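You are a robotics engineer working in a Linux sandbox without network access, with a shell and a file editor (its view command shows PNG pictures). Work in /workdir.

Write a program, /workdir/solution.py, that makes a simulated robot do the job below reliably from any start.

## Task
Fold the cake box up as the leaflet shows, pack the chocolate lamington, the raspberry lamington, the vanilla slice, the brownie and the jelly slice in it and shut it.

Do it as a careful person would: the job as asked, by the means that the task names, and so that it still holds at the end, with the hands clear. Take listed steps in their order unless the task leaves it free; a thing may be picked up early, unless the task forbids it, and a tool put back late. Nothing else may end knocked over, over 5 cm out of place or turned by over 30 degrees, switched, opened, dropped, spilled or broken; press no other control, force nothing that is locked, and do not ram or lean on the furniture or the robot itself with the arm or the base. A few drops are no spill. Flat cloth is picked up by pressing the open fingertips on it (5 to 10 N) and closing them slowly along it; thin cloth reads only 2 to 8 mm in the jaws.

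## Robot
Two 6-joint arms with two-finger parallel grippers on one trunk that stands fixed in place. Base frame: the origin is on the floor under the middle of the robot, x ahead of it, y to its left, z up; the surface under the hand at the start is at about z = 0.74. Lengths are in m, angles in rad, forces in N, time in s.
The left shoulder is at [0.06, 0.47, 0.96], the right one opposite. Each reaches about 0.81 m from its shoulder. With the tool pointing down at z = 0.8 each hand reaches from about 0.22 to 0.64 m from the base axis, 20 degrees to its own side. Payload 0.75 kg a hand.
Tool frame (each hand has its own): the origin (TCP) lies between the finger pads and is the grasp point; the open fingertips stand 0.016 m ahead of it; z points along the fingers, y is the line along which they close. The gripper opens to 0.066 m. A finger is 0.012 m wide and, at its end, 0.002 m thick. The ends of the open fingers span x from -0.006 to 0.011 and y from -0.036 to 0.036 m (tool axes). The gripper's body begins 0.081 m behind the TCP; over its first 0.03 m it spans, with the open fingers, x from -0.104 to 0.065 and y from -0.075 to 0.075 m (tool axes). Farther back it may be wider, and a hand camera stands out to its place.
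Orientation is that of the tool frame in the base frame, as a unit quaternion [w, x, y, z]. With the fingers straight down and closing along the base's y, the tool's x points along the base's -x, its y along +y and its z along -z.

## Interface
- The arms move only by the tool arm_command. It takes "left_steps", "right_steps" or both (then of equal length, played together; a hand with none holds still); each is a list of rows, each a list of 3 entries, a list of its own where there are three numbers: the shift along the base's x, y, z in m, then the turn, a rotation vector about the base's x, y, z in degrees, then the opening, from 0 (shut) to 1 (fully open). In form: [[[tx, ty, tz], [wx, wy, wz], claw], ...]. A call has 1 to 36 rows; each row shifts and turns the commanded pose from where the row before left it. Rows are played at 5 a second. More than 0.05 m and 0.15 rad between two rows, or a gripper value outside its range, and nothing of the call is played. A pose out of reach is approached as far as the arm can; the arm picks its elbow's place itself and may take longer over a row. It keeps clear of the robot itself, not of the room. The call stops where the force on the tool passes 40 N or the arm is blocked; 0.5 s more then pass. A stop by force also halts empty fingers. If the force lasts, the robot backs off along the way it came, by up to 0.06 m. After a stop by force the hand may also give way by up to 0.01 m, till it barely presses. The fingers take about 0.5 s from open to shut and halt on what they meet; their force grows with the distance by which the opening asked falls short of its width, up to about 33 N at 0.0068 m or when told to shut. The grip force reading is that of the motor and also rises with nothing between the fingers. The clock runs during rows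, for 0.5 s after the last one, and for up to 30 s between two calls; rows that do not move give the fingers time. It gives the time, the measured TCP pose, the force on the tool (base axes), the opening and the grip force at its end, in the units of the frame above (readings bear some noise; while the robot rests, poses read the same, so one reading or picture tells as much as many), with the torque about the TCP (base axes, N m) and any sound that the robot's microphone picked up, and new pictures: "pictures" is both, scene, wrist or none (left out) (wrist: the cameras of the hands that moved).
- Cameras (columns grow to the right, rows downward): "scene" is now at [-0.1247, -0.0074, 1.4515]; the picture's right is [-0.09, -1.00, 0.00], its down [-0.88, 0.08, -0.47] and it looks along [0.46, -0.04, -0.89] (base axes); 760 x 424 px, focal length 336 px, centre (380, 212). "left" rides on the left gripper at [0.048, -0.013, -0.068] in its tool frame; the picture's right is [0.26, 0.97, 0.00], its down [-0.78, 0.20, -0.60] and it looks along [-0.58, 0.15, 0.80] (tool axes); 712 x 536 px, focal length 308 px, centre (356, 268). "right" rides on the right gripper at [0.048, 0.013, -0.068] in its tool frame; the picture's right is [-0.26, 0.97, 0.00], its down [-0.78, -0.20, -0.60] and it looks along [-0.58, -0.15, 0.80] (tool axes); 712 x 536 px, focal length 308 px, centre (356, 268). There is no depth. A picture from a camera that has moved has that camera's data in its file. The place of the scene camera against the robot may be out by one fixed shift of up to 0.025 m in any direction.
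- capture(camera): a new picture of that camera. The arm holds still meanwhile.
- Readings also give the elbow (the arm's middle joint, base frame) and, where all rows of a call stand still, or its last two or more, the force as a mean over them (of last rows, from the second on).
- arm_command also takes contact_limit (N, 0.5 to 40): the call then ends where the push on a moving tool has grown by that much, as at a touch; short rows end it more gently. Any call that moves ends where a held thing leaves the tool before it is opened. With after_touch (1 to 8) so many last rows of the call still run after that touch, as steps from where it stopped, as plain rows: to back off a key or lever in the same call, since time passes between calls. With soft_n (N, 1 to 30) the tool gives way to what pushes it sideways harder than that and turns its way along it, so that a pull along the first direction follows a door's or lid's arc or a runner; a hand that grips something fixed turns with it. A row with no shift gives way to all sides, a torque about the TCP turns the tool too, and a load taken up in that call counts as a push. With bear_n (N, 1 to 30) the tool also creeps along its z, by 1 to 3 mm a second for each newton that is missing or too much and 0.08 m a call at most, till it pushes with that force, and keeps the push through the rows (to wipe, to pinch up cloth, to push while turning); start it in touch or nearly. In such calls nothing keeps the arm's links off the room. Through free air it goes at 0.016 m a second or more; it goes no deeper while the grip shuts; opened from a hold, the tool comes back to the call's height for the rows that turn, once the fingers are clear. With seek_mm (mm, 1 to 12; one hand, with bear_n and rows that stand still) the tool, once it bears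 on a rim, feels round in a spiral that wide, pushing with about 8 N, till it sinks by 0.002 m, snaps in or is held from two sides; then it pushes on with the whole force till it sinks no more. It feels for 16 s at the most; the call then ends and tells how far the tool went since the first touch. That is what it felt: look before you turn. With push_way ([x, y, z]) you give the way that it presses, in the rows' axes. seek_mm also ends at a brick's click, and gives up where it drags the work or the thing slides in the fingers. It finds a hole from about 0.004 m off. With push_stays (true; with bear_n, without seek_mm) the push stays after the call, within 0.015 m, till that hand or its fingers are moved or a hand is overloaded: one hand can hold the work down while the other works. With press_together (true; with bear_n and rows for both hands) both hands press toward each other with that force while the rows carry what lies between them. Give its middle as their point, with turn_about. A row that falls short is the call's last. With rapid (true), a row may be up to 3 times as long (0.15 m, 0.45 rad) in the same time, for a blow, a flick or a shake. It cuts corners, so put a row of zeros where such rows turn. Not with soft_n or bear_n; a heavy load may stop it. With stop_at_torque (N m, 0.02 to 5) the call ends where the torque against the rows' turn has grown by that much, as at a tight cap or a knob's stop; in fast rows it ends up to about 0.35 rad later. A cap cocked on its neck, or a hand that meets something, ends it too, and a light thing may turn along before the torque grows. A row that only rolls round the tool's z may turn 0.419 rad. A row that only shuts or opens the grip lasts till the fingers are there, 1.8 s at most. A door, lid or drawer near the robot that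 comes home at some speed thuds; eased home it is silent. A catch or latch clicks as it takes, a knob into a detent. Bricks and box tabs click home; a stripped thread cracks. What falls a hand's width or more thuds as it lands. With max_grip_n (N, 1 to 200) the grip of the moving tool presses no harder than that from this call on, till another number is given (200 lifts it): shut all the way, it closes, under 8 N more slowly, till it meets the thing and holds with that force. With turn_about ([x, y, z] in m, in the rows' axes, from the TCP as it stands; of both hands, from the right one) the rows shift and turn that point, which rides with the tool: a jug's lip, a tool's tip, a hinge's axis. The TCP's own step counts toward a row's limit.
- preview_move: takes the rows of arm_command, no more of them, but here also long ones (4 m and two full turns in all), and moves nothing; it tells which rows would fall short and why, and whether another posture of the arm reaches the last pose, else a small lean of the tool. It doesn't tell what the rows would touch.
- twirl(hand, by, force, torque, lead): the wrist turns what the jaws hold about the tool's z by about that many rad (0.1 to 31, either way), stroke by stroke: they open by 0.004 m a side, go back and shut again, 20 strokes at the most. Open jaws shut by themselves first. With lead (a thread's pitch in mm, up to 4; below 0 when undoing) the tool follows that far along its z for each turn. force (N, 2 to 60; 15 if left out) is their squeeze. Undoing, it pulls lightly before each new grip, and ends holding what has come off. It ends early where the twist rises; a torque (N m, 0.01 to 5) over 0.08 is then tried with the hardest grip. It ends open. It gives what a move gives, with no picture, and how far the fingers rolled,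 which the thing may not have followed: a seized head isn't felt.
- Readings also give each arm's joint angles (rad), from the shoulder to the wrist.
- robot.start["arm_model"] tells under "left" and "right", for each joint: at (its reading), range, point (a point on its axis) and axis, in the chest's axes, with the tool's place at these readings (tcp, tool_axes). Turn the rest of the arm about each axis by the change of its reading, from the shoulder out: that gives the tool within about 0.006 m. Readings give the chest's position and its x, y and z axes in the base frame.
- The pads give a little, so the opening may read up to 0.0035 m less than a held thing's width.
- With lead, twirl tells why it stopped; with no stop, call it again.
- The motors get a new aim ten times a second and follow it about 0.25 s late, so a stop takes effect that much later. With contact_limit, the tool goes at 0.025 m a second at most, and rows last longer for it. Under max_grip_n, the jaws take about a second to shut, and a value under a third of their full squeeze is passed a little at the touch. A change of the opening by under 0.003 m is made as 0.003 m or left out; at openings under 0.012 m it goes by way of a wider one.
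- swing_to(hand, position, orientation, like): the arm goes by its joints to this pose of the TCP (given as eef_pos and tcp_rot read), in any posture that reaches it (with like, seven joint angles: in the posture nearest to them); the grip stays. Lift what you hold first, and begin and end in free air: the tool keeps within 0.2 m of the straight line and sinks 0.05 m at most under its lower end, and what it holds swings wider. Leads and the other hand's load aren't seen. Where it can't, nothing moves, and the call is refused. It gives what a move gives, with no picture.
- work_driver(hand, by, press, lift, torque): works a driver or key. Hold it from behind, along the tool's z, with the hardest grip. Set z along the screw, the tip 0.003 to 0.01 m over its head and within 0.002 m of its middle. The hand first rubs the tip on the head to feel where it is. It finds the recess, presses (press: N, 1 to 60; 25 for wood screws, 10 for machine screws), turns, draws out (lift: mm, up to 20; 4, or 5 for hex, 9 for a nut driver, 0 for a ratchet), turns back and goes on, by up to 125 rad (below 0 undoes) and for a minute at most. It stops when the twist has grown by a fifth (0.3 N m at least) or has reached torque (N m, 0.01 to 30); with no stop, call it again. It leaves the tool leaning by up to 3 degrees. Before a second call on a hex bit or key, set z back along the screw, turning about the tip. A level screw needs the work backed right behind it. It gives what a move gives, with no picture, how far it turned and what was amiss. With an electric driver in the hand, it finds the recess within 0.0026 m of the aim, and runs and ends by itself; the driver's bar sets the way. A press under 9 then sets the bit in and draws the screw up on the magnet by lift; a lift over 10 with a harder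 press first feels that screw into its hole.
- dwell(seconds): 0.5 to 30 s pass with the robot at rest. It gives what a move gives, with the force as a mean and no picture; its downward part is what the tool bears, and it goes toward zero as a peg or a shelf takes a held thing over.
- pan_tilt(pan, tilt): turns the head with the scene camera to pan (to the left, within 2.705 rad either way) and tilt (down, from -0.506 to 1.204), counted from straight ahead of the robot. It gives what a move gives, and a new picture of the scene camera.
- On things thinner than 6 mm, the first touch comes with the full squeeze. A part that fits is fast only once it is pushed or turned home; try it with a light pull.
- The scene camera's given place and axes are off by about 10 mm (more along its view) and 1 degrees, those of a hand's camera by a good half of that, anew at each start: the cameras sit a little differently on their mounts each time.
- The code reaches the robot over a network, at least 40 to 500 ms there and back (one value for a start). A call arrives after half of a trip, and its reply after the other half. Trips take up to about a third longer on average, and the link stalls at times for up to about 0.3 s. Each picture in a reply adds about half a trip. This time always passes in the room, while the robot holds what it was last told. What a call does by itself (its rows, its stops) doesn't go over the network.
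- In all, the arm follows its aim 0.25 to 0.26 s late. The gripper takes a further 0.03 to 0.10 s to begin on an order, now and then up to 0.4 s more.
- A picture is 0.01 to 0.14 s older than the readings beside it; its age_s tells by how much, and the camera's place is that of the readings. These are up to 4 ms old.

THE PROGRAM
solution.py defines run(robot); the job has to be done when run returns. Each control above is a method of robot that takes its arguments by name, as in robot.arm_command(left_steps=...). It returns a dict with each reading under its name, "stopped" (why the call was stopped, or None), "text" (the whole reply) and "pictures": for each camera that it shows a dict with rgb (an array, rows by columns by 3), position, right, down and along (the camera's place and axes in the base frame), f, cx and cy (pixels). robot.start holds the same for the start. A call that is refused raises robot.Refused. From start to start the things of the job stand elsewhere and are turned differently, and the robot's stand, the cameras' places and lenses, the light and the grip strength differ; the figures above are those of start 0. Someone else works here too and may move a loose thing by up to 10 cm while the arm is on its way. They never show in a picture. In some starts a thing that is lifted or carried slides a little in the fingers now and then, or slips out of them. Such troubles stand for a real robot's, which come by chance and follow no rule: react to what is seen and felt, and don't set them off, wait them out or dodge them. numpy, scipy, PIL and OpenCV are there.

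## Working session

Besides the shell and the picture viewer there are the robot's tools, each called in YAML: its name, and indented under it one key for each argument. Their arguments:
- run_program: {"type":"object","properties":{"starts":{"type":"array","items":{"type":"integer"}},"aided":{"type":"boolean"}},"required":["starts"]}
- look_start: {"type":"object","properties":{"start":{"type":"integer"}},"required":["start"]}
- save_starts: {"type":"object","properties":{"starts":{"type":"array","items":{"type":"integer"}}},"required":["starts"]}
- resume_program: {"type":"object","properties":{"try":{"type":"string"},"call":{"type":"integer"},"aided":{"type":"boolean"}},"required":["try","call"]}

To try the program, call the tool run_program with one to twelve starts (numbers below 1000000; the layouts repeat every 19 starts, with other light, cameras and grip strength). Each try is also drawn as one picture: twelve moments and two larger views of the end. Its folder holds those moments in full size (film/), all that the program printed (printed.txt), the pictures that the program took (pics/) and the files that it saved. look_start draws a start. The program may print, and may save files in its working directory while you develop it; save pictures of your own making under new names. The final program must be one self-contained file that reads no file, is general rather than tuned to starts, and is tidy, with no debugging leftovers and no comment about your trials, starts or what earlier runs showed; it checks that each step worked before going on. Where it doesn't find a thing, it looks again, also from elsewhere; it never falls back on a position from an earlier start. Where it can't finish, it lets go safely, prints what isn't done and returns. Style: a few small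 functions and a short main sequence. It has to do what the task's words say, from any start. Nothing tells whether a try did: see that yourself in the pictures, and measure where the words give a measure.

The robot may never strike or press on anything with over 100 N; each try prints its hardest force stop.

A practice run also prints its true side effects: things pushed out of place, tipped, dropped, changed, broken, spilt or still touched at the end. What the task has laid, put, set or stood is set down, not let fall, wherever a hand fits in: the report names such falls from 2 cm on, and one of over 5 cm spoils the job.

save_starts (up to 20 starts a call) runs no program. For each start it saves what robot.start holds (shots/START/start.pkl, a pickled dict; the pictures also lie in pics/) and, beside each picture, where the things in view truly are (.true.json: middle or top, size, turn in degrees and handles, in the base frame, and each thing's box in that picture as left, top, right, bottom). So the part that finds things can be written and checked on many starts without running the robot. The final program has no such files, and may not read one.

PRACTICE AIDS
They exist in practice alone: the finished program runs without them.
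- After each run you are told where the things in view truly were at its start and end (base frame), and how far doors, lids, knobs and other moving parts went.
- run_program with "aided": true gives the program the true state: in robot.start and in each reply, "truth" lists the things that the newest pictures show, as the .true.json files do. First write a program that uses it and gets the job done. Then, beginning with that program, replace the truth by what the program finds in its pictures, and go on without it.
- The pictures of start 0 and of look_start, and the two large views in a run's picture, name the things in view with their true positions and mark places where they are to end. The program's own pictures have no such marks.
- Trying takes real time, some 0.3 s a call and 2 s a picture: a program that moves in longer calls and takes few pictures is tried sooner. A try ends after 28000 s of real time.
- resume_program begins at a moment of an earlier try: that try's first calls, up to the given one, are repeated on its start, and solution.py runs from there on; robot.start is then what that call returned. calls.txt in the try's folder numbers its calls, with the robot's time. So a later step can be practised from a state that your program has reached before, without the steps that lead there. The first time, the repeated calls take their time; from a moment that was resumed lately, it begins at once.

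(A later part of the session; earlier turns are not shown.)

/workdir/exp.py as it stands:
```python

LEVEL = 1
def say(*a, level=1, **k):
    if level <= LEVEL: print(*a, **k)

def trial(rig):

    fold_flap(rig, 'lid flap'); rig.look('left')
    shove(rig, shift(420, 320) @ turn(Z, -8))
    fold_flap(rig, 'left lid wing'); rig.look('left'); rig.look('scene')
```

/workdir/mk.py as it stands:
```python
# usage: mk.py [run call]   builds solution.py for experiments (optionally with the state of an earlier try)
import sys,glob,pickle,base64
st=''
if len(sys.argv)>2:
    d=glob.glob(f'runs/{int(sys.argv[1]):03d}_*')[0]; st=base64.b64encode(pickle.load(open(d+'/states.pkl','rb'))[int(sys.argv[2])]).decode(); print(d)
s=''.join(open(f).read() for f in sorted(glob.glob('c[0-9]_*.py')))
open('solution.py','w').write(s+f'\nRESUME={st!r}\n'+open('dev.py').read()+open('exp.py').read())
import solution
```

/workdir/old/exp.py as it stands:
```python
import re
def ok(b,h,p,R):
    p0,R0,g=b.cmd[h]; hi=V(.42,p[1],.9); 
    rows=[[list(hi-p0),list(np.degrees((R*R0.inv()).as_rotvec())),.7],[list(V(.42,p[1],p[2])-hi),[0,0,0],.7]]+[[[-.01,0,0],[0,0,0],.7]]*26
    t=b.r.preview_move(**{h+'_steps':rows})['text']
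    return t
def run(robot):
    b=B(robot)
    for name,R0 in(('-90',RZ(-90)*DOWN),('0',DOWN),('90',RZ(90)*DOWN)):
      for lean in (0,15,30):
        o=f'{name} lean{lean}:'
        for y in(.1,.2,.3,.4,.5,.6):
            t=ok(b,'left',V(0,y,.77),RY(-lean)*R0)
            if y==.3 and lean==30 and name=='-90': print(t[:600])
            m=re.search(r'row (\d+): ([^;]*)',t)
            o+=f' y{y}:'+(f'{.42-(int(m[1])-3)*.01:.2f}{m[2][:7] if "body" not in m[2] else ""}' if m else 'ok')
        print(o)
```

```bash
cd /workdir && ls && wc -l c[0-9]_*.py dev.py exp.py mk.py && cat c1_geo.py c2_pic.py
```

```text
a.png
c1_geo.py
c2_pic.py
c3_rig.py
c3_room.py
c4_fold.py
c5_front.py
c6_lid.py
c7_cake.py
c8_shut.py
dev.py
exp.py
f.sh
kin.py
last.sh
maps.py
mk.py
mk.sh
mont.py
o1.txt
o2.txt
old
ortho.py
p0.py
p1.py
pics
pinch.py
r.sh
runs
s1.py
s2.py
s3.py
shots
sim.py
solution.py
start0
t1.py
t2.py
t3.py
t4.py
t5.py
t6.py
t7.py
t8.py
t9.py
v0.py
v1.py
v2.py
v3.py
v4.py
vis.py
xlib.py
xlib2.py
  142 c1_geo.py
  154 c2_pic.py
  359 c3_rig.py
  124 c3_room.py
  150 c4_fold.py
  153 c5_front.py
   77 c6_lid.py
  178 c7_cake.py
   58 c8_shut.py
  105 dev.py
   10 exp.py
    8 mk.py
 1518 total
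"""Folds the cake box, packs the five cakes and shuts the lid.

Lengths are in mm and angles in degrees. World: the robot's base axes, with z = 0 on the table.
Box frame: origin under the middle of the base, x toward the right side, y toward the lid.
"""
import cv2
import numpy as np
from scipy.ndimage import map_coordinates
from scipy.optimize import least_squares
from scipy.spatial.transform import Rotation

TABLE_Z = 0.74
X, Y, Z = np.eye(3)


class Failed(Exception):
    """A step that did not work, even when tried again."""


# ---------------------------------------------------------------- geometry

def pose(R=np.eye(3), p=(0, 0, 0)):
    T = np.eye(4)
    T[:3, :3], T[:3, 3] = R, p
    return T


def shift(x=0., y=0., z=0.):
    return pose(p=(x, y, z))


def turn(axis, degrees=1., about=(0, 0, 0)):
    R = cv2.Rodrigues(np.radians(degrees) * np.asarray(axis, float))[0]
    return pose(R, about - R @ about)


def carry(T, points):
    return np.asarray(points, float) @ T[:3, :3].T + T[:3, 3]


def gap(A, B):
    """Shift and turn (rotation vector) that lead from pose A to pose B."""
    return np.r_[B[:3, 3] - A[:3, 3], Rotation.from_matrix(B[:3, :3] @ A[:3, :3].T).as_rotvec(degrees=True)]


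def nudge(T, d):
    """Pose T shifted by d[:3] and turned by d[3:] about its own origin."""
    return shift(*d[:3]) @ turn(d[3:], about=T[:3, 3]) @ T


def sin(degrees):
    return np.sin(np.radians(degrees))


def cos(degrees):
    return np.cos(np.radians(degrees))


def heading(v):
    return np.degrees(np.arctan2(v[1], v[0]))


inv, norm = np.linalg.inv, np.linalg.norm
DOWN = turn(Y, 180)
TIPS = shift(4, 0, 16)      # from the TCP to the point between the fingertips


# ---------------------------------------------------------------- the card blank

def rectangle(x0, x1, y0, y1):
    return [(x0, y0), (x1, y0), (x1, y1), (x0, y1)]


def mirrored(outline, sx=-1, sy=1):
    return [(sx * x, sy * y) for x, y in outline][::sx * sy]


SIDE = rectangle(91.5, 144.5, -93, 93)
EAR = [(94, -93), (94, -152), (131, -152), (143, -134), (143, -93)]
WING = [(87, 153), (97, 157), (108, 166), (119, 182), (129, 204), (129, 310), (87, 327)]
INNER = [(32, -205.7), (34, -208.7), (66, -208.7), (68, -205.7), (86.5, -205.7), (88.5, -156.5)]
# panel: (parent, a point of its crease, the way it sticks out, outline), all as the blank lies flat
PANELS = {
    'base': (None, (0, 0), 0, rectangle(-91.5, 91.5, -96.5, 96.5)),
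    'right side': ('base', (91.5, 0), 0, SIDE),
    'left side': ('base', (-91.5, 0), 180, mirrored(SIDE)),
    'right front ear': ('right side', (118.5, -93), -90, EAR),
    'left front ear': ('left side', (-118.5, -93), -90, mirrored(EAR)),
    'right back ear': ('right side', (118.5, 93), 90, mirrored(EAR, 1, -1)),
    'left back ear': ('left side', (-118.5, 93), 90, mirrored(EAR, -1, -1)),
    'front wall': ('base', (0, -96.5), -90, rectangle(-91.5, 91.5, -149.5, -96.5)),
    'wall top': ('front wall', (0, -149.5), -90, rectangle(-88.5, 88.5, -156.5, -149.5)),
    'inner wall': ('wall top', (0, -156.5), -90, INNER + mirrored(INNER)),
    'back wall': ('base', (0, 96.5), 90, rectangle(-91.5, 91.5, 96.5, 150)),
    'lid': ('back wall', (0, 150), 90, rectangle(-87, 87, 150, 333)),
    'lid flap': ('lid', (0, 333), 90, [(78, 333), (67, 377), (-67, 377), (-78, 333)]),
    'right lid wing': ('lid', (87, 257), 0, WING),
    'left lid wing': ('lid', (-87, 257), 180, mirrored(WING)),
}
NAMES = list(PANELS)
CREASES = NAMES[1:]


def flat_hinge(name):
    """Frame on a crease of the flat blank: x out along the panel, z up."""
    _, point, way, _ = PANELS[name]
    return shift(*point) @ turn(Z, way)


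def panel_frames(box, angles):
    """For each panel, the pose that takes its flat outline (mid-thickness at z = 0) into the world."""
    frames = {'base': box @ shift(z=1.5)}
    for name, angle in zip(CREASES, angles):
        H = flat_hinge(name)
        frames[name] = frames[PANELS[name][0]] @ turn(H[:3, 1], -angle, H[:3, 3])
    return frames


def hangs_on(name, crease):
    return name is not None and (name == crease or hangs_on(PANELS[name][0], crease))


def edge_samples(step=5):
    """Points along the upper and lower edges of all panels: panel number, place, direction."""
    rows = []
    for i, name in enumerate(NAMES):
        P = np.array(PANELS[name][3], float)
        for a, b in zip(P, np.roll(P, -1, 0)):
            n = int(norm(b - a) // step)
            rows += [(i, *(a + (j + .5) / n * (b - a)), z, *(b - a) / norm(b - a), 0)
                     for j in range(n) for z in (-1.5, 1.5)]
    rows = np.array(rows)
    return rows[:, 0].astype(int), rows[:, 1:4], rows[:, 4:]


EDGE_PANEL, EDGE_POINT, EDGE_WAY = edge_samples()
MOVES_WITH = np.array([[hangs_on(name, crease) for crease in CREASES] for name in NAMES])


def set_after(angle, hold=0.):
    """Where a crease comes to rest after it was bent to this angle and held for so many seconds."""
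    return np.maximum(0., (.6 + .003 * hold) * (angle - 15))

# ---------------------------------------------------------------- pictures

class Picture:
    """A camera's picture, with maps of what is table, card and robot."""

    def __init__(self, data):
        self.f, self.centre = data['f'], np.array([data['cx'], data['cy']]) - .5
        axes = Rotation.from_matrix(np.c_[data['right'], data['down'], data['along']]).as_matrix()
        self.given = pose(axes, 1000 * (np.array(data['position']) - TABLE_Z * Z))
        self.rgb = cv2.GaussianBlur(data['rgb'].astype(np.float32), (0, 0), .7) + 1
        self.grey = self.rgb.mean(2)
        self.red, self.warm = (np.log(self.rgb[..., i] / self.rgb[..., i + 1]) for i in (0, 1))
        table = (self.red < -.06) & (self.warm > 0) & (self.grey > 50)
        card = (abs(self.red - .19) < .16) & (abs(self.warm - .33) < .18) & (self.grey > 80)
        green, brown, self.light = (np.median(image[where]) if where.sum() > 300 else usual for image, where, usual in
                                    ((self.red, table, -.17), (self.red, card, .13), (self.grey, card, 150)))
        colour = np.dstack([self.red, self.warm, np.log(self.grey)])
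        self.colour = colour - (np.median(colour[table], 0) if table.sum() > 300 else (-.15, .14, 4.8))
        dim = self.grey < .42 * self.light
        self.near = len(dim) > 500          # a hand's camera
        self.dark = cv2.dilate(opened(dim, 15 if self.near else 5).astype(np.uint8), np.ones((5, 5))) > 0
        self.card = np.clip(2 * (self.red - green) / (brown - green) - 1, -1, 1)      # 1 card, -1 table, 0 neither
        self.card[(self.card > 0) & (self.colour[..., 1] < .01)] = 0
        self.card[dim] = .7
        self.card[self.dark] = 0

    def project(self, camera, points):
        d = (points - camera[:3, 3]) @ camera[:3, :3]
        return self.centre + self.f * d[..., :2] / np.maximum(d[..., 2:], 1), d[..., 2]

    def on_plane(self, camera, pixels, z=0.):
        rays = np.c_[(np.asarray(pixels) - self.centre) / self.f, np.ones(len(pixels))] @ camera[:3, :3].T
        return camera[:3, 3] + rays * ((z - camera[2, 3]) / rays[:, 2:])

    def fill(self, mask, camera, corners, value=1):
        """Draws a flat polygon, cut off where it passes behind the camera."""
        depth, kept = (corners - camera[:3, 3]) @ camera[:3, 2] - 15, []
        for i in range(len(corners)):
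            if (depth[i - 1] > 0) != (depth[i] > 0):
                kept.append(corners[i] + (corners[i - 1] - corners[i]) * depth[i] / (depth[i] - depth[i - 1]))
            if depth[i] > 0:
                kept.append(corners[i])
        if kept:
            cv2.fillPoly(mask, [np.round(16 * self.project(camera, np.array(kept))[0]).astype(np.int32)], value, shift=4)

    def silhouette(self, camera, frames):
        mask = np.zeros(self.grey.shape, np.uint8)
        for name, T in frames.items():
            outline = np.array(PANELS[name][3], float)
            for z in (-1.5, 0, 1.5):
                self.fill(mask, camera, carry(T, np.c_[outline, np.full(len(outline), z)]))
        return mask

    def outline_points(self, camera, frames):
        """The model's edge points on its silhouette: panel, place, pixel and outward normal in the picture."""
        T = np.array([frames[name] for name in NAMES])[EDGE_PANEL]
        P = np.einsum('nij,nj->ni', T[:, :3, :3], EDGE_POINT) + T[:, :3, 3]
        uv, depth = self.project(camera, P)
        along = self.project(camera, P + .5 * np.einsum('nij,nj->ni', T[:, :3, :3], EDGE_WAY))[0] - uv
        n = along[:, ::-1] * [1, -1] / (norm(along, axis=1)[:, None] + 1e-9)
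        mask = self.silhouette(camera, frames)
        ahead, behind = (sample(mask, uv + k * n, 0) for k in (1.2, -1.2))
        n[ahead > behind] *= -1
        keep = ((ahead != behind) & (depth > 20) & (sample(mask, uv + 4 * n, 0) == 0)
                & (uv > 3).all(1) & (uv < np.array(mask.shape[::-1]) - 4).all(1))
        return EDGE_PANEL[keep], P[keep], uv[keep], n[keep]

    def find_edges(self, uv, n, reach):
        """How far along n the card really ends, and whether such an edge shows at all."""
        w = max(3, reach // 4)
        s = np.arange(-reach - w, reach + w + 1)
        sums = np.c_[np.zeros(len(uv)), np.cumsum(sample(self.card, uv[:, None] + s[:, None] * n[:, None]), 1)]
        i = np.arange(w, len(s) - w)
        inside, outside = (sums[:, i] - sums[:, i - w]) / w, (sums[:, i + 1] - sums[:, i + 1 + w]) / w
        clear = np.minimum(inside, outside) > .4
        best = (np.where(clear, inside + outside, -2) - .2 * abs(s[i]) / reach).argmax(1)
        r, k = np.arange(len(uv)), i[best]
        return s[k] + (sums[r, k + 3] - sums[r, k - 2]) / 2, clear[r, best]

    def patches(self, least, most):
        """The patches whose colour, against the table's, lies in this range: outline, free part of it, and colour."""
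        colour = cv2.GaussianBlur(self.colour.astype(np.float32), (0, 0), 1.5 if self.near else .3)
        mask = cv2.medianBlur(((colour > least) & (colour < most)).all(2).astype(np.uint8), 5 if self.near else 3)
        hidden = np.pad((self.dark & (colour[..., 0] < .25))[1:-1, 1:-1], 1, constant_values=1)
        hidden = cv2.dilate(hidden.astype(np.uint8), np.ones((7, 7))) > 0
        for outline in cv2.findContours(mask, cv2.RETR_EXTERNAL, cv2.CHAIN_APPROX_NONE)[0]:
            u, v = outline[:, 0].T
            if (~hidden[v, u]).sum() > 20:
                inside = cv2.fillPoly(np.zeros_like(mask), [outline], 1) > 0
                yield outline[:, 0], outline[~hidden[v, u], 0], np.median(colour[inside], 0)

    def hull(self, camera, points):
        return cv2.convexHull(self.project(camera, points)[0].astype(np.float32))[:, 0]

    def fit_block(self, camera, pixels, corners, guess):
        """The level pose at which a block with these corners has its outline on these pixels."""
        def placed(v):
            return shift(*v[:2]) @ guess @ turn(Z, v[2])

        def misfit(v):
            uv = self.project(camera, carry(placed(v), corners))[0]
            uv = uv[cv2.convexHull(uv.astype(np.float32), returnPoints=False)[:, 0]]
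            n = (np.roll(uv, -1, 0) - uv)[:, ::-1] * [1, -1]
            n /= norm(n, axis=1)[:, None]
            return np.r_[(pixels @ n.T - (n * uv).sum(1)).max(1) + v[3], v[3]]

        fits = [least_squares(misfit, [0, 0, yaw, 1.], loss='soft_l1', max_nfev=25) for yaw in (0, 45, 90, 135)]
        return placed(min(fits, key=lambda fit: fit.cost).x)


def opened(mask, size):
    """The mask without its parts that are narrower than size."""
    return cv2.morphologyEx(mask.astype(np.uint8), cv2.MORPH_OPEN, np.ones((size, size))) > 0


def sample(image, pixels, order=1):
    return map_coordinates(image, [pixels[..., 1], pixels[..., 0]], order=order, mode='nearest')


def finger_edges(width):
    """Points on the fingers' outlines (frame between the fingertips), their direction, and the way into the finger."""
    rows = []
    for s in (1, -1):
        near, far = np.array([4.9, s * width / 2, 0]), np.array([-4.8, s * width / 2, 0])
        outer, up_far, up_near = near + s * 2.45 * Y, np.array([-.352, s * .095, -1]), np.array([.213, s * .4, -1])
        for a, b, inward, n in ((near - 2 * X, far + 2 * X, -Z, 6), (far + 3 * up_far, far + 40 * up_far, X, 10),
                                (outer + 3 * up_near, outer + 22 * up_near, -X, 10)):
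            rows += [(a + u * (b - a), (b - a) / norm(b - a), inward) for u in np.linspace(0, 1, n)]
    return [np.array(column) for column in zip(*rows)]


def camera_mount(picture, given, width):
    """The hand camera's pose against the fingertips, from how the open fingers show in its picture."""
    P, way, inward = finger_edges(width)

    def outline(camera, moved=0):
        uv, along, into = (picture.project(camera, P - moved + .1 * d)[0] for d in (0, way, inward))
        n = (along - uv)[..., ::-1] * [1, -1]
        return uv, -n / norm(n, axis=-1, keepdims=True) * np.sign(((into - uv) * n).sum(-1, keepdims=True))

    grid = np.stack(np.meshgrid(*[np.arange(-18, 19, 2.)] * 3), -1).reshape(-1, 1, 3)
    uv, n = outline(given, grid)
    soft = cv2.GaussianBlur(np.clip(picture.grey, 60, 100), (0, 0), 3)
    d = np.r_[grid[(sample(soft, uv + 6 * n) - sample(soft, uv - 6 * n)).sum(1).argmax(), 0], 0, 0, 0]
    for reach in (10, 4):
        uv, n = outline(nudge(given, d))
        line = uv[:, None] + np.arange(-reach, reach + .1, .25)[:, None] * n[:, None]
        step = sample(picture.grey, line + n[:, None]) - sample(picture.grey, line - n[:, None])
        edge, seen = line[np.arange(len(uv)), step.argmax(1)], step.max(1) > 15
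        d = least_squares(lambda d: np.r_[((outline(nudge(given, d))[0] - edge) * n).sum(1) * seen, d[:3] / 12, d[3:] / .5],
                          d, loss='soft_l1').x
    return nudge(given, d)
```

```bash
cd /workdir && cat c3_rig.py
```

```text
# ---------------------------------------------------------------- the arms

ROBOT_FRONT = 175
# Balls that cover the gripper with its cameras: x, y, z from the point between the fingertips, and radius.
HAND = np.array([(0, 0, -30, 30), (0, 50, -70, 22), (0, -50, -70, 22), (0, 55, -98, 25), (0, -55, -98, 25), (0, 0, -98, 25),
                 (38, 0, -87, 25), (-85, 0, -119, 30), (0, 0, -140, 42), (0, 0, -190, 42)])


def hand_balls(poses):
    return np.array([carry(T, HAND[:, :3]) for T in poses])


class Arm:
    """Kinematics of one arm. Its poses are those of the point between the fingertips."""
    JOINTS = [0, 1, 3, 4, 5, 6]
    STIFFNESS = np.array([43, 265, 227, 10.4, 37, 10.4])    # N m for each rad

    def __init__(self, start, hand):
        model, chest = start['arm_model'][hand], 1000 * (np.array(start['chest position']) - TABLE_Z * Z)
        self.at, self.range = (np.degrees(model[key])[self.JOINTS] for key in ('at', 'range'))
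        self.points = 1000 * np.array(model['point'])[self.JOINTS] + chest
        self.axes = np.array(model['axis'])[self.JOINTS]
        self.axes /= norm(self.axes, axis=1)[:, None]
        tool = Rotation.from_matrix(np.transpose(model['tool_axes'])).as_matrix()
        self.home = pose(tool, 1000 * np.array(model['tcp']) + chest) @ TIPS
        self.shoulder = self.points[1]

    def forward(self, q):
        """The pose at these joint angles, and how it shifts and turns with each degree of each joint."""
        T, axes, points = np.eye(4), [], []
        for axis, point, angle in zip(self.axes, self.points, q - self.at):
            axes.append(T[:3, :3] @ axis)
            points.append(carry(T, point))
            T = T @ turn(axis, angle, point)
        T = T @ self.home
        return T, np.c_[np.radians(np.cross(axes, T[:3, 3] - np.array(points))), axes].T

    def inverse(self, goal, q):
        """Joint angles near q for this pose; where it is out of reach, for one close to it."""
        weight = np.array([1, 1, 1, 1.5, 1.5, 1.5])
        for _ in range(40):
            T, J = self.forward(q)
            J, e = J * weight[:, None], gap(T, goal) * weight
            step = np.linalg.solve(J.T @ J + (.002 + 1e-3 * e @ e) * np.eye(6), J.T @ e)
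            q = q + step / max(1, abs(step).max() / 20)
            if abs(step).max() < .005:
                break
        return q

    def strain(self, q, push):
        """How far past q the joints must aim for the fingertips to push with this force."""
        return np.degrees(np.degrees(self.forward(q)[1][:3]).T @ push / 1000 / self.STIFFNESS)

    def posture(self, goal):
        """The elbow-up joint angles for a pose, with the wrist rolled as little as may be."""
        way = heading(goal[:3, 3] - self.shoulder)
        roll = (heading(-goal[:3, 0] + goal[:3, 2] * goal[2, 0] / (goal[2, 2] - 1)) - way + 180) % 360 - 180
        return self.inverse(goal, np.array([-way, -10, 100, 0, 75, roll]))


# ---------------------------------------------------------------- what is known, and how it is kept up to date

# Places in the state: each arm's joint offsets and what is left of its error where it now is,
# the error of the scene camera, the box's pose (x, y, z, roll, pitch, yaw) and its crease angles.
OFFSET = {'left': slice(0, 6), 'right': slice(6, 12)}
LOCAL = {'left': slice(12, 18), 'right': slice(18, 24), 'scene': slice(24, 30)}
BOX, ANGLES, STATE = slice(30, 36), slice(36, 50), 50
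FINENESS = 1 / np.array([.1, .1, .1, .08, .08, .08])
LOCAL_SPREAD = np.array([2, 2, 2.5, .5, .5, .5])


class Rig:
    """The robot together with a Kalman filter over its own errors and the state of the box."""

    def __init__(self, robot):
        self.robot, self.now, self.solved = robot, dict(robot.start), {}
        self.arms = {hand: Arm(robot.start, hand) for hand in OFFSET}
        self.x = np.zeros(STATE)
        self.P = np.diag(np.r_[[2.5] * 12, LOCAL_SPREAD, LOCAL_SPREAD, [15] * 3, [1.2] * 3, [.05] * 20] ** 2)
        self.aim = {hand: self.reading(hand) for hand in OFFSET}        # where the motors were told to go
        self.trim = {hand: np.zeros(6) for hand in OFFSET}              # what the aim needs on top to get there
        self.going = {hand: np.zeros(6) for hand in OFFSET}             # which way each joint last moved
        self.jaws = {hand: 66. for hand in OFFSET}
        self.mount, self.views, self.places = {}, [], {}                # hand cameras, scene pictures, cakes and board
        self.ceiling = 110.                                             # the height at which a hand clears the box

    # readings

    def joints(self, hand):
        """The joint angles, steadied by the finer reading of the tool's pose."""
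        key = (*self.now[hand + '_eef_pos'], *self.now[hand + '_tcp_rot'])
        if key not in self.solved:
            rough = np.degrees(self.now[hand + '_joint angles'])[Arm.JOINTS]
            T, J = self.arms[hand].forward(rough)
            J, e = J * FINENESS[:, None], gap(T, self.reading(hand)) * FINENESS
            self.solved[key] = rough + np.linalg.solve(J.T @ J + 150 * np.eye(6), J.T @ e)
        return self.solved[key]

    def reading(self, hand):
        R = Rotation.from_quat(np.roll(self.now[hand + '_tcp_rot'], -1)).as_matrix()
        return pose(R, 1000 * (np.array(self.now[hand + '_eef_pos']) - TABLE_Z * Z)) @ TIPS

    def tool(self, hand, x=None):
        x = self.x if x is None else x
        return nudge(self.arms[hand].forward(self.joints(hand) + x[OFFSET[hand]])[0], x[LOCAL[hand]])

    def width(self, hand):
        return 1000 * self.now[hand + '_width']

    def squeeze(self, hand):
        return self.now[hand + '_grasp_force']

    def force(self, hand):
        return np.array(self.now[hand + '_force'])

    def give(self, hand):
        """About how many mm the arm yields to each newton that it presses down with."""
        return norm((self.tool(hand)[:3, 3] - self.arms[hand].shoulder)[:2]) ** 2 / 4e5

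    # the box

    def box(self, x=None):
        p = (self.x if x is None else x)[BOX]
        return shift(*p[:3]) @ turn(Z, p[5]) @ turn(Y, p[4]) @ turn(X, p[3])

    def frames(self, x=None):
        return panel_frames(self.box(x), (self.x if x is None else x)[ANGLES])

    def bent(self, angles):
        """The panels' frames if these creases stood at other angles."""
        return panel_frames(self.box(), [angles.get(name, self.angle(name)) for name in CREASES])

    def hinge(self, name):
        return self.frames()[PANELS[name][0]] @ flat_hinge(name)

    def angle(self, name):
        return self.x[ANGLES][CREASES.index(name)]

    def forget(self, i, value, spread):
        self.P[i, :] = self.P[:, i] = 0
        self.x[i], self.P[i, i] = value, spread ** 2

    def expect(self, name, angle, spread):
        self.forget(ANGLES.start + CREASES.index(name), angle, spread)

    def disturbed(self, mm=8., degrees=3., moved=np.eye(4)):
        """The box has been handled: moved on the table as given, and by about so much more."""
        T = moved @ self.box()
        self.x[BOX][[0, 1, 5]] = T[0, 3], T[1, 3], heading(T[:3, 0])
        self.P[BOX, BOX] += np.diag([mm, mm, 0, 0, 0, degrees]) ** 2

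    # looking

    def capture(self, camera):
        reply = self.robot.capture(camera=camera)
        self.now.update(reply)
        picture = Picture(reply['pictures'][camera])
        picture.name = camera
        if camera != 'scene' and camera not in self.mount:
            self.mount[camera] = camera_mount(picture, inv(self.reading(camera)) @ picture.given, self.width(camera))
        return picture

    def camera(self, picture, x=None):
        x = self.x if x is None else x
        if picture.name == 'scene':
            return nudge(picture.given, x[LOCAL['scene']])
        return self.tool(picture.name, x) @ self.mount[picture.name]

    def sensitivity(self, picture, x, panels, P, n):
        """How many pixels each model point moves along n for a unit of each state."""
        camera, frames, name = self.camera(picture, x), self.frames(x), picture.name
        d = (P - camera[:3, 3]) @ camera[:3, :3]
        G = picture.f / d[:, 2:] * np.c_[n, -(n * d[:, :2]).sum(1) / d[:, 2]] @ camera[:3, :3].T

        def rigid(centre):
            return np.c_[G, np.radians(np.cross(P - centre, G))]

        J = np.zeros((len(P), STATE))
        J[:, LOCAL[name]] = -rigid((camera if name == 'scene' else self.tool(name, x))[:3, 3])
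        if name != 'scene':
            J[:, OFFSET[name]] = J[:, LOCAL[name]] @ self.arms[name].forward(self.joints(name))[1]
        J[:, BOX] = rigid(x[BOX][:3])
        J[:, BOX][:, 3:] = J[:, BOX][:, 3:] @ turn(Z, x[BOX][5])[:3, :3]
        for i, crease in enumerate(CREASES):
            H = frames[crease] @ flat_hinge(crease)
            J[:, ANGLES.start + i] = -rigid(H[:3, 3])[:, 3:] @ H[:3, 1] * MOVES_WITH[panels, i]
        return J

    def fit(self, picture, x, reaches=(40, 25, 25, 15, 10, 6, 4, 4)):
        """Fits the model's outline to the picture, beginning at state x. Gives state, covariance and a score."""
        prior = inv(self.P)
        information = prior
        for reach in reaches:
            panels, P, uv, n = picture.outline_points(self.camera(picture, x), self.frames(x))
            offset, seen = picture.find_edges(uv, n, reach)
            J, offset = self.sensitivity(picture, x, panels[seen], P[seen], n[seen]), offset[seen]
            step, spread = np.zeros(STATE), max(1, reach / 6)
            for _ in range(6):
                weight = .15 / (spread ** 2 + (offset - J @ step) ** 2)
                information = prior + J.T @ (J * weight[:, None])
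                step = np.linalg.solve(information, J.T @ (weight * offset) - prior @ (x - self.x))
            x = x + step
        return x, inv(information), self.agreement(picture, x)

    def agreement(self, picture, x):
        """Share of the picture's card and table near the model's outline that is as the model has it."""
        mask = picture.silhouette(self.camera(picture, x), self.frames(x))
        near = cv2.dilate(mask, np.ones((25, 25))) > 0
        band = near & (cv2.erode(mask, np.ones((25, 25))) == 0)
        wrong = np.maximum(0, picture.card * (1 - 2. * mask))[near].sum()
        return 1 - wrong / (abs(picture.card[band]).sum() + 1)

    def look(self, camera):
        picture = self.capture(camera)
        self.disturbed(1, .3)
        self.x, self.P, self.score = self.fit(picture, self.x)
        return picture

    # moving

    def motors(self, hand, goal, q):
        """The angles near q that the motors must read for the fingertips to be at goal."""
        offset = self.x[OFFSET[hand]]
        return self.arms[hand].inverse(nudge(goal, -self.x[LOCAL[hand]]), q + offset) - offset

    def lead(self, hand, angles):
        """Poses to aim at for these joint angles: each joint trails its aim by its friction."""
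        arm, last, poses = self.arms[hand], self.joints(hand), []
        for q in angles:
            reach = norm((arm.forward(q)[0][:3, 3] - arm.shoulder)[:2])
            self.going[hand], last = np.clip(self.going[hand] + (q - last) / .15, -1, 1), q
            poses.append(arm.forward(q + self.going[hand] * [.1, .33 + reach / 1200, .3, .1, .1, .1])[0])
        return poses

    def rows(self, hand, way, mm, degrees):
        """Rows for arm_command that lead through (pose as read, opening) waypoints."""
        rows = []
        for T, jaws in way:
            T = nudge(T, self.trim[hand])
            d = gap(self.aim[hand], T)
            n = int(max(norm(d[:3]) / mm, norm(d[3:]) / degrees) - .01) + 1
            for i in range(n):
                step = gap(*(nudge(self.aim[hand], d * j / n) @ inv(TIPS) for j in (i, i + 1)))
                opening = self.jaws[hand] + (jaws - self.jaws[hand]) * (i + 1) / n
                rows.append([list(step[:3] / 1000), list(step[3:]), float(np.clip(opening / 66, 0, 1))])
            self.aim[hand], self.jaws[hand] = T, jaws
        return rows

    def play(self, ways, mm=10., degrees=4., **options):
        """Moves one or both hands through waypoints as read. Tells whether they got through unhindered."""
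        rows = {hand: self.rows(hand, way, mm, degrees) for hand, way in ways.items()}
        count, before = max(map(len, rows.values())), {hand: self.joints(hand) for hand in ways}
        for hand in rows:
            rows[hand] += [[[0, 0, 0], [0, 0, 0], rows[hand][-1][2]]] * (count - len(rows[hand]))
        for i in range(0, count, 36):
            self.now.update(self.robot.arm_command(**{h + '_steps': r[i:i + 36] for h, r in rows.items()}, **options))
            hindered = bool(self.now['stopped']) or 'out of reach' in self.now['text']
            if hindered:
                break
        for hand in ways:
            if hindered:
                self.aim[hand], self.trim[hand] = self.reading(hand), np.zeros(6)
            kept, i = np.exp(-norm(self.joints(hand) - before[hand]) / 60), LOCAL[hand]
            self.x[i] *= kept
            self.P[i, :] *= kept
            self.P[:, i] *= kept
            self.P[i, i] += np.diag((1.02 - kept ** 2) * LOCAL_SPREAD ** 2)
        return not hindered

    def solve(self, hand, poses):
        angles = [self.joints(hand)]
        for goal in poses:
            angles.append(self.motors(hand, goal, angles[-1]))
        return angles[1:]

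    def margin(self, hand, poses, floor=-30.):
        """By how much the joints keep inside their ranges and the hand off the robot; below 0 if out of reach."""
        arm = self.arms[hand]
        x, _, z = (hand_balls(poses) - HAND[:, 3:]).T
        q, least = None, (x - ROBOT_FRONT + np.clip(z - 190, 0, 30)).min()
        for goal in poses:
            if least < floor:
                break
            q = self.motors(hand, goal, arm.posture(goal) if q is None else q)
            missed = norm(gap(arm.forward(q + self.x[OFFSET[hand]])[0], nudge(goal, -self.x[LOCAL[hand]])))
            least = min(least, *(q - arm.range[:, 0]), *(arm.range[:, 1] - q), q[4] - 15, 180 if missed < 1 else -missed)
        return least

    def as_read(self, hand, way):
        poses, jaws, pushes = zip(*[(*waypoint, 0 * Z)[:3] for waypoint in way])
        angles = [q + self.arms[hand].strain(q, push) for q, push in zip(self.solve(hand, poses), pushes)]
        return list(zip(self.lead(hand, angles), jaws))

    def move(self, hand, *way, **options):
        """Moves a hand through waypoints: (pose, opening), or (pose, opening, force to push with).

        Where a push proves too hard, it goes on from there with a lighter one.
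        """
        for _ in range(3):
            if self.play({hand: self.as_read(hand, way)}, **options):
                return True
            if all(len(waypoint) < 3 for waypoint in way):
                break
            reached = np.argmin([norm(gap(self.tool(hand), T)) + abs(jaws - self.width(hand)) for T, jaws, *_ in way])
            way = [(T, jaws, *[.65 * f for f in push]) for T, jaws, *push in way[reached:]]
        return False

    def wait(self, seconds):
        self.now.update(self.robot.dwell(seconds=max(.5, seconds)))

    def grip(self, hand, jaws, newtons=200):
        self.jaws[hand] = jaws
        self.play({hand: [(nudge(self.aim[hand], -self.trim[hand]), jaws)]}, max_grip_n=newtons)

    def settle(self, hand, goal, jaws, tolerance=1., tries=3):
        """Goes to a pose in free air and corrects what the soft joints fall short of it."""
        if not self.move(hand, (goal, jaws), mm=15):
            return False
        for _ in range(tries):
            error = gap(self.tool(hand), goal)
            say(error, end='', level=2)
            if norm(error[:3]) < tolerance and norm(error[3:]) < tolerance:
                break
            self.trim[hand] = np.clip(self.trim[hand] + error, -15, 15)
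            self.move(hand, (goal, jaws))
        say(gap(self.tool(hand), goal), level=2)
        return norm(gap(self.tool(hand), goal)[:3]) < 5

    def press(self, hand, goal, jaws, newtons):
        """Presses the fingertips down at this pose till the motors bear about this force. Gives the push that does it."""
        asked = newtons - 22
        for _ in range(6):
            self.move(hand, (goal, jaws, -asked * Z), mm=5)
            missing = newtons - self.force(hand)[2]
            if missing < 2.5:
                break
            asked += min(.8 * missing, 12)
        return asked

    def travel(self, hand, goal, jaws=66., height=None):
        """Goes to a pose by way of a safe height, turning the joints evenly."""
        arm, here = self.arms[hand], self.tool(hand)
        up, over = (shift(z=max(0, (height or self.ceiling) - T[2, 3])) @ T for T in (here, goal))
        q0, q1 = self.motors(hand, up, self.joints(hand)), self.motors(hand, over, arm.posture(over))
        a, b = (arm.forward(q)[0][:3, 3] for q in (q0, q1))
        angles = [q0]
        for u in np.linspace(0, 1, int(abs(q1 - q0).max() // 7) + 2)[1:]:
            q = q0 + u * (q1 - q0)
            angles.append(arm.inverse(pose(arm.forward(q)[0][:3, :3], a + u * (b - a)), q))
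        poses = self.lead(hand, angles + [self.motors(hand, goal, q1)])
        self.trim[hand] *= [.5, .5, 1, .5, .5, .5]
        way = [(T, jaws if i else self.jaws[hand]) for i, T in enumerate(poses)]
        return self.play({hand: way}, 35, 8, **({'max_grip_n': 200} if jaws else {}))

    def park(self, hand):
        rest = shift(340, 600 if hand == 'left' else -450, 260) @ DOWN
        if norm(gap(self.tool(hand), rest)) > 50:
            self.travel(hand, rest, height=max(self.ceiling, 200))
```

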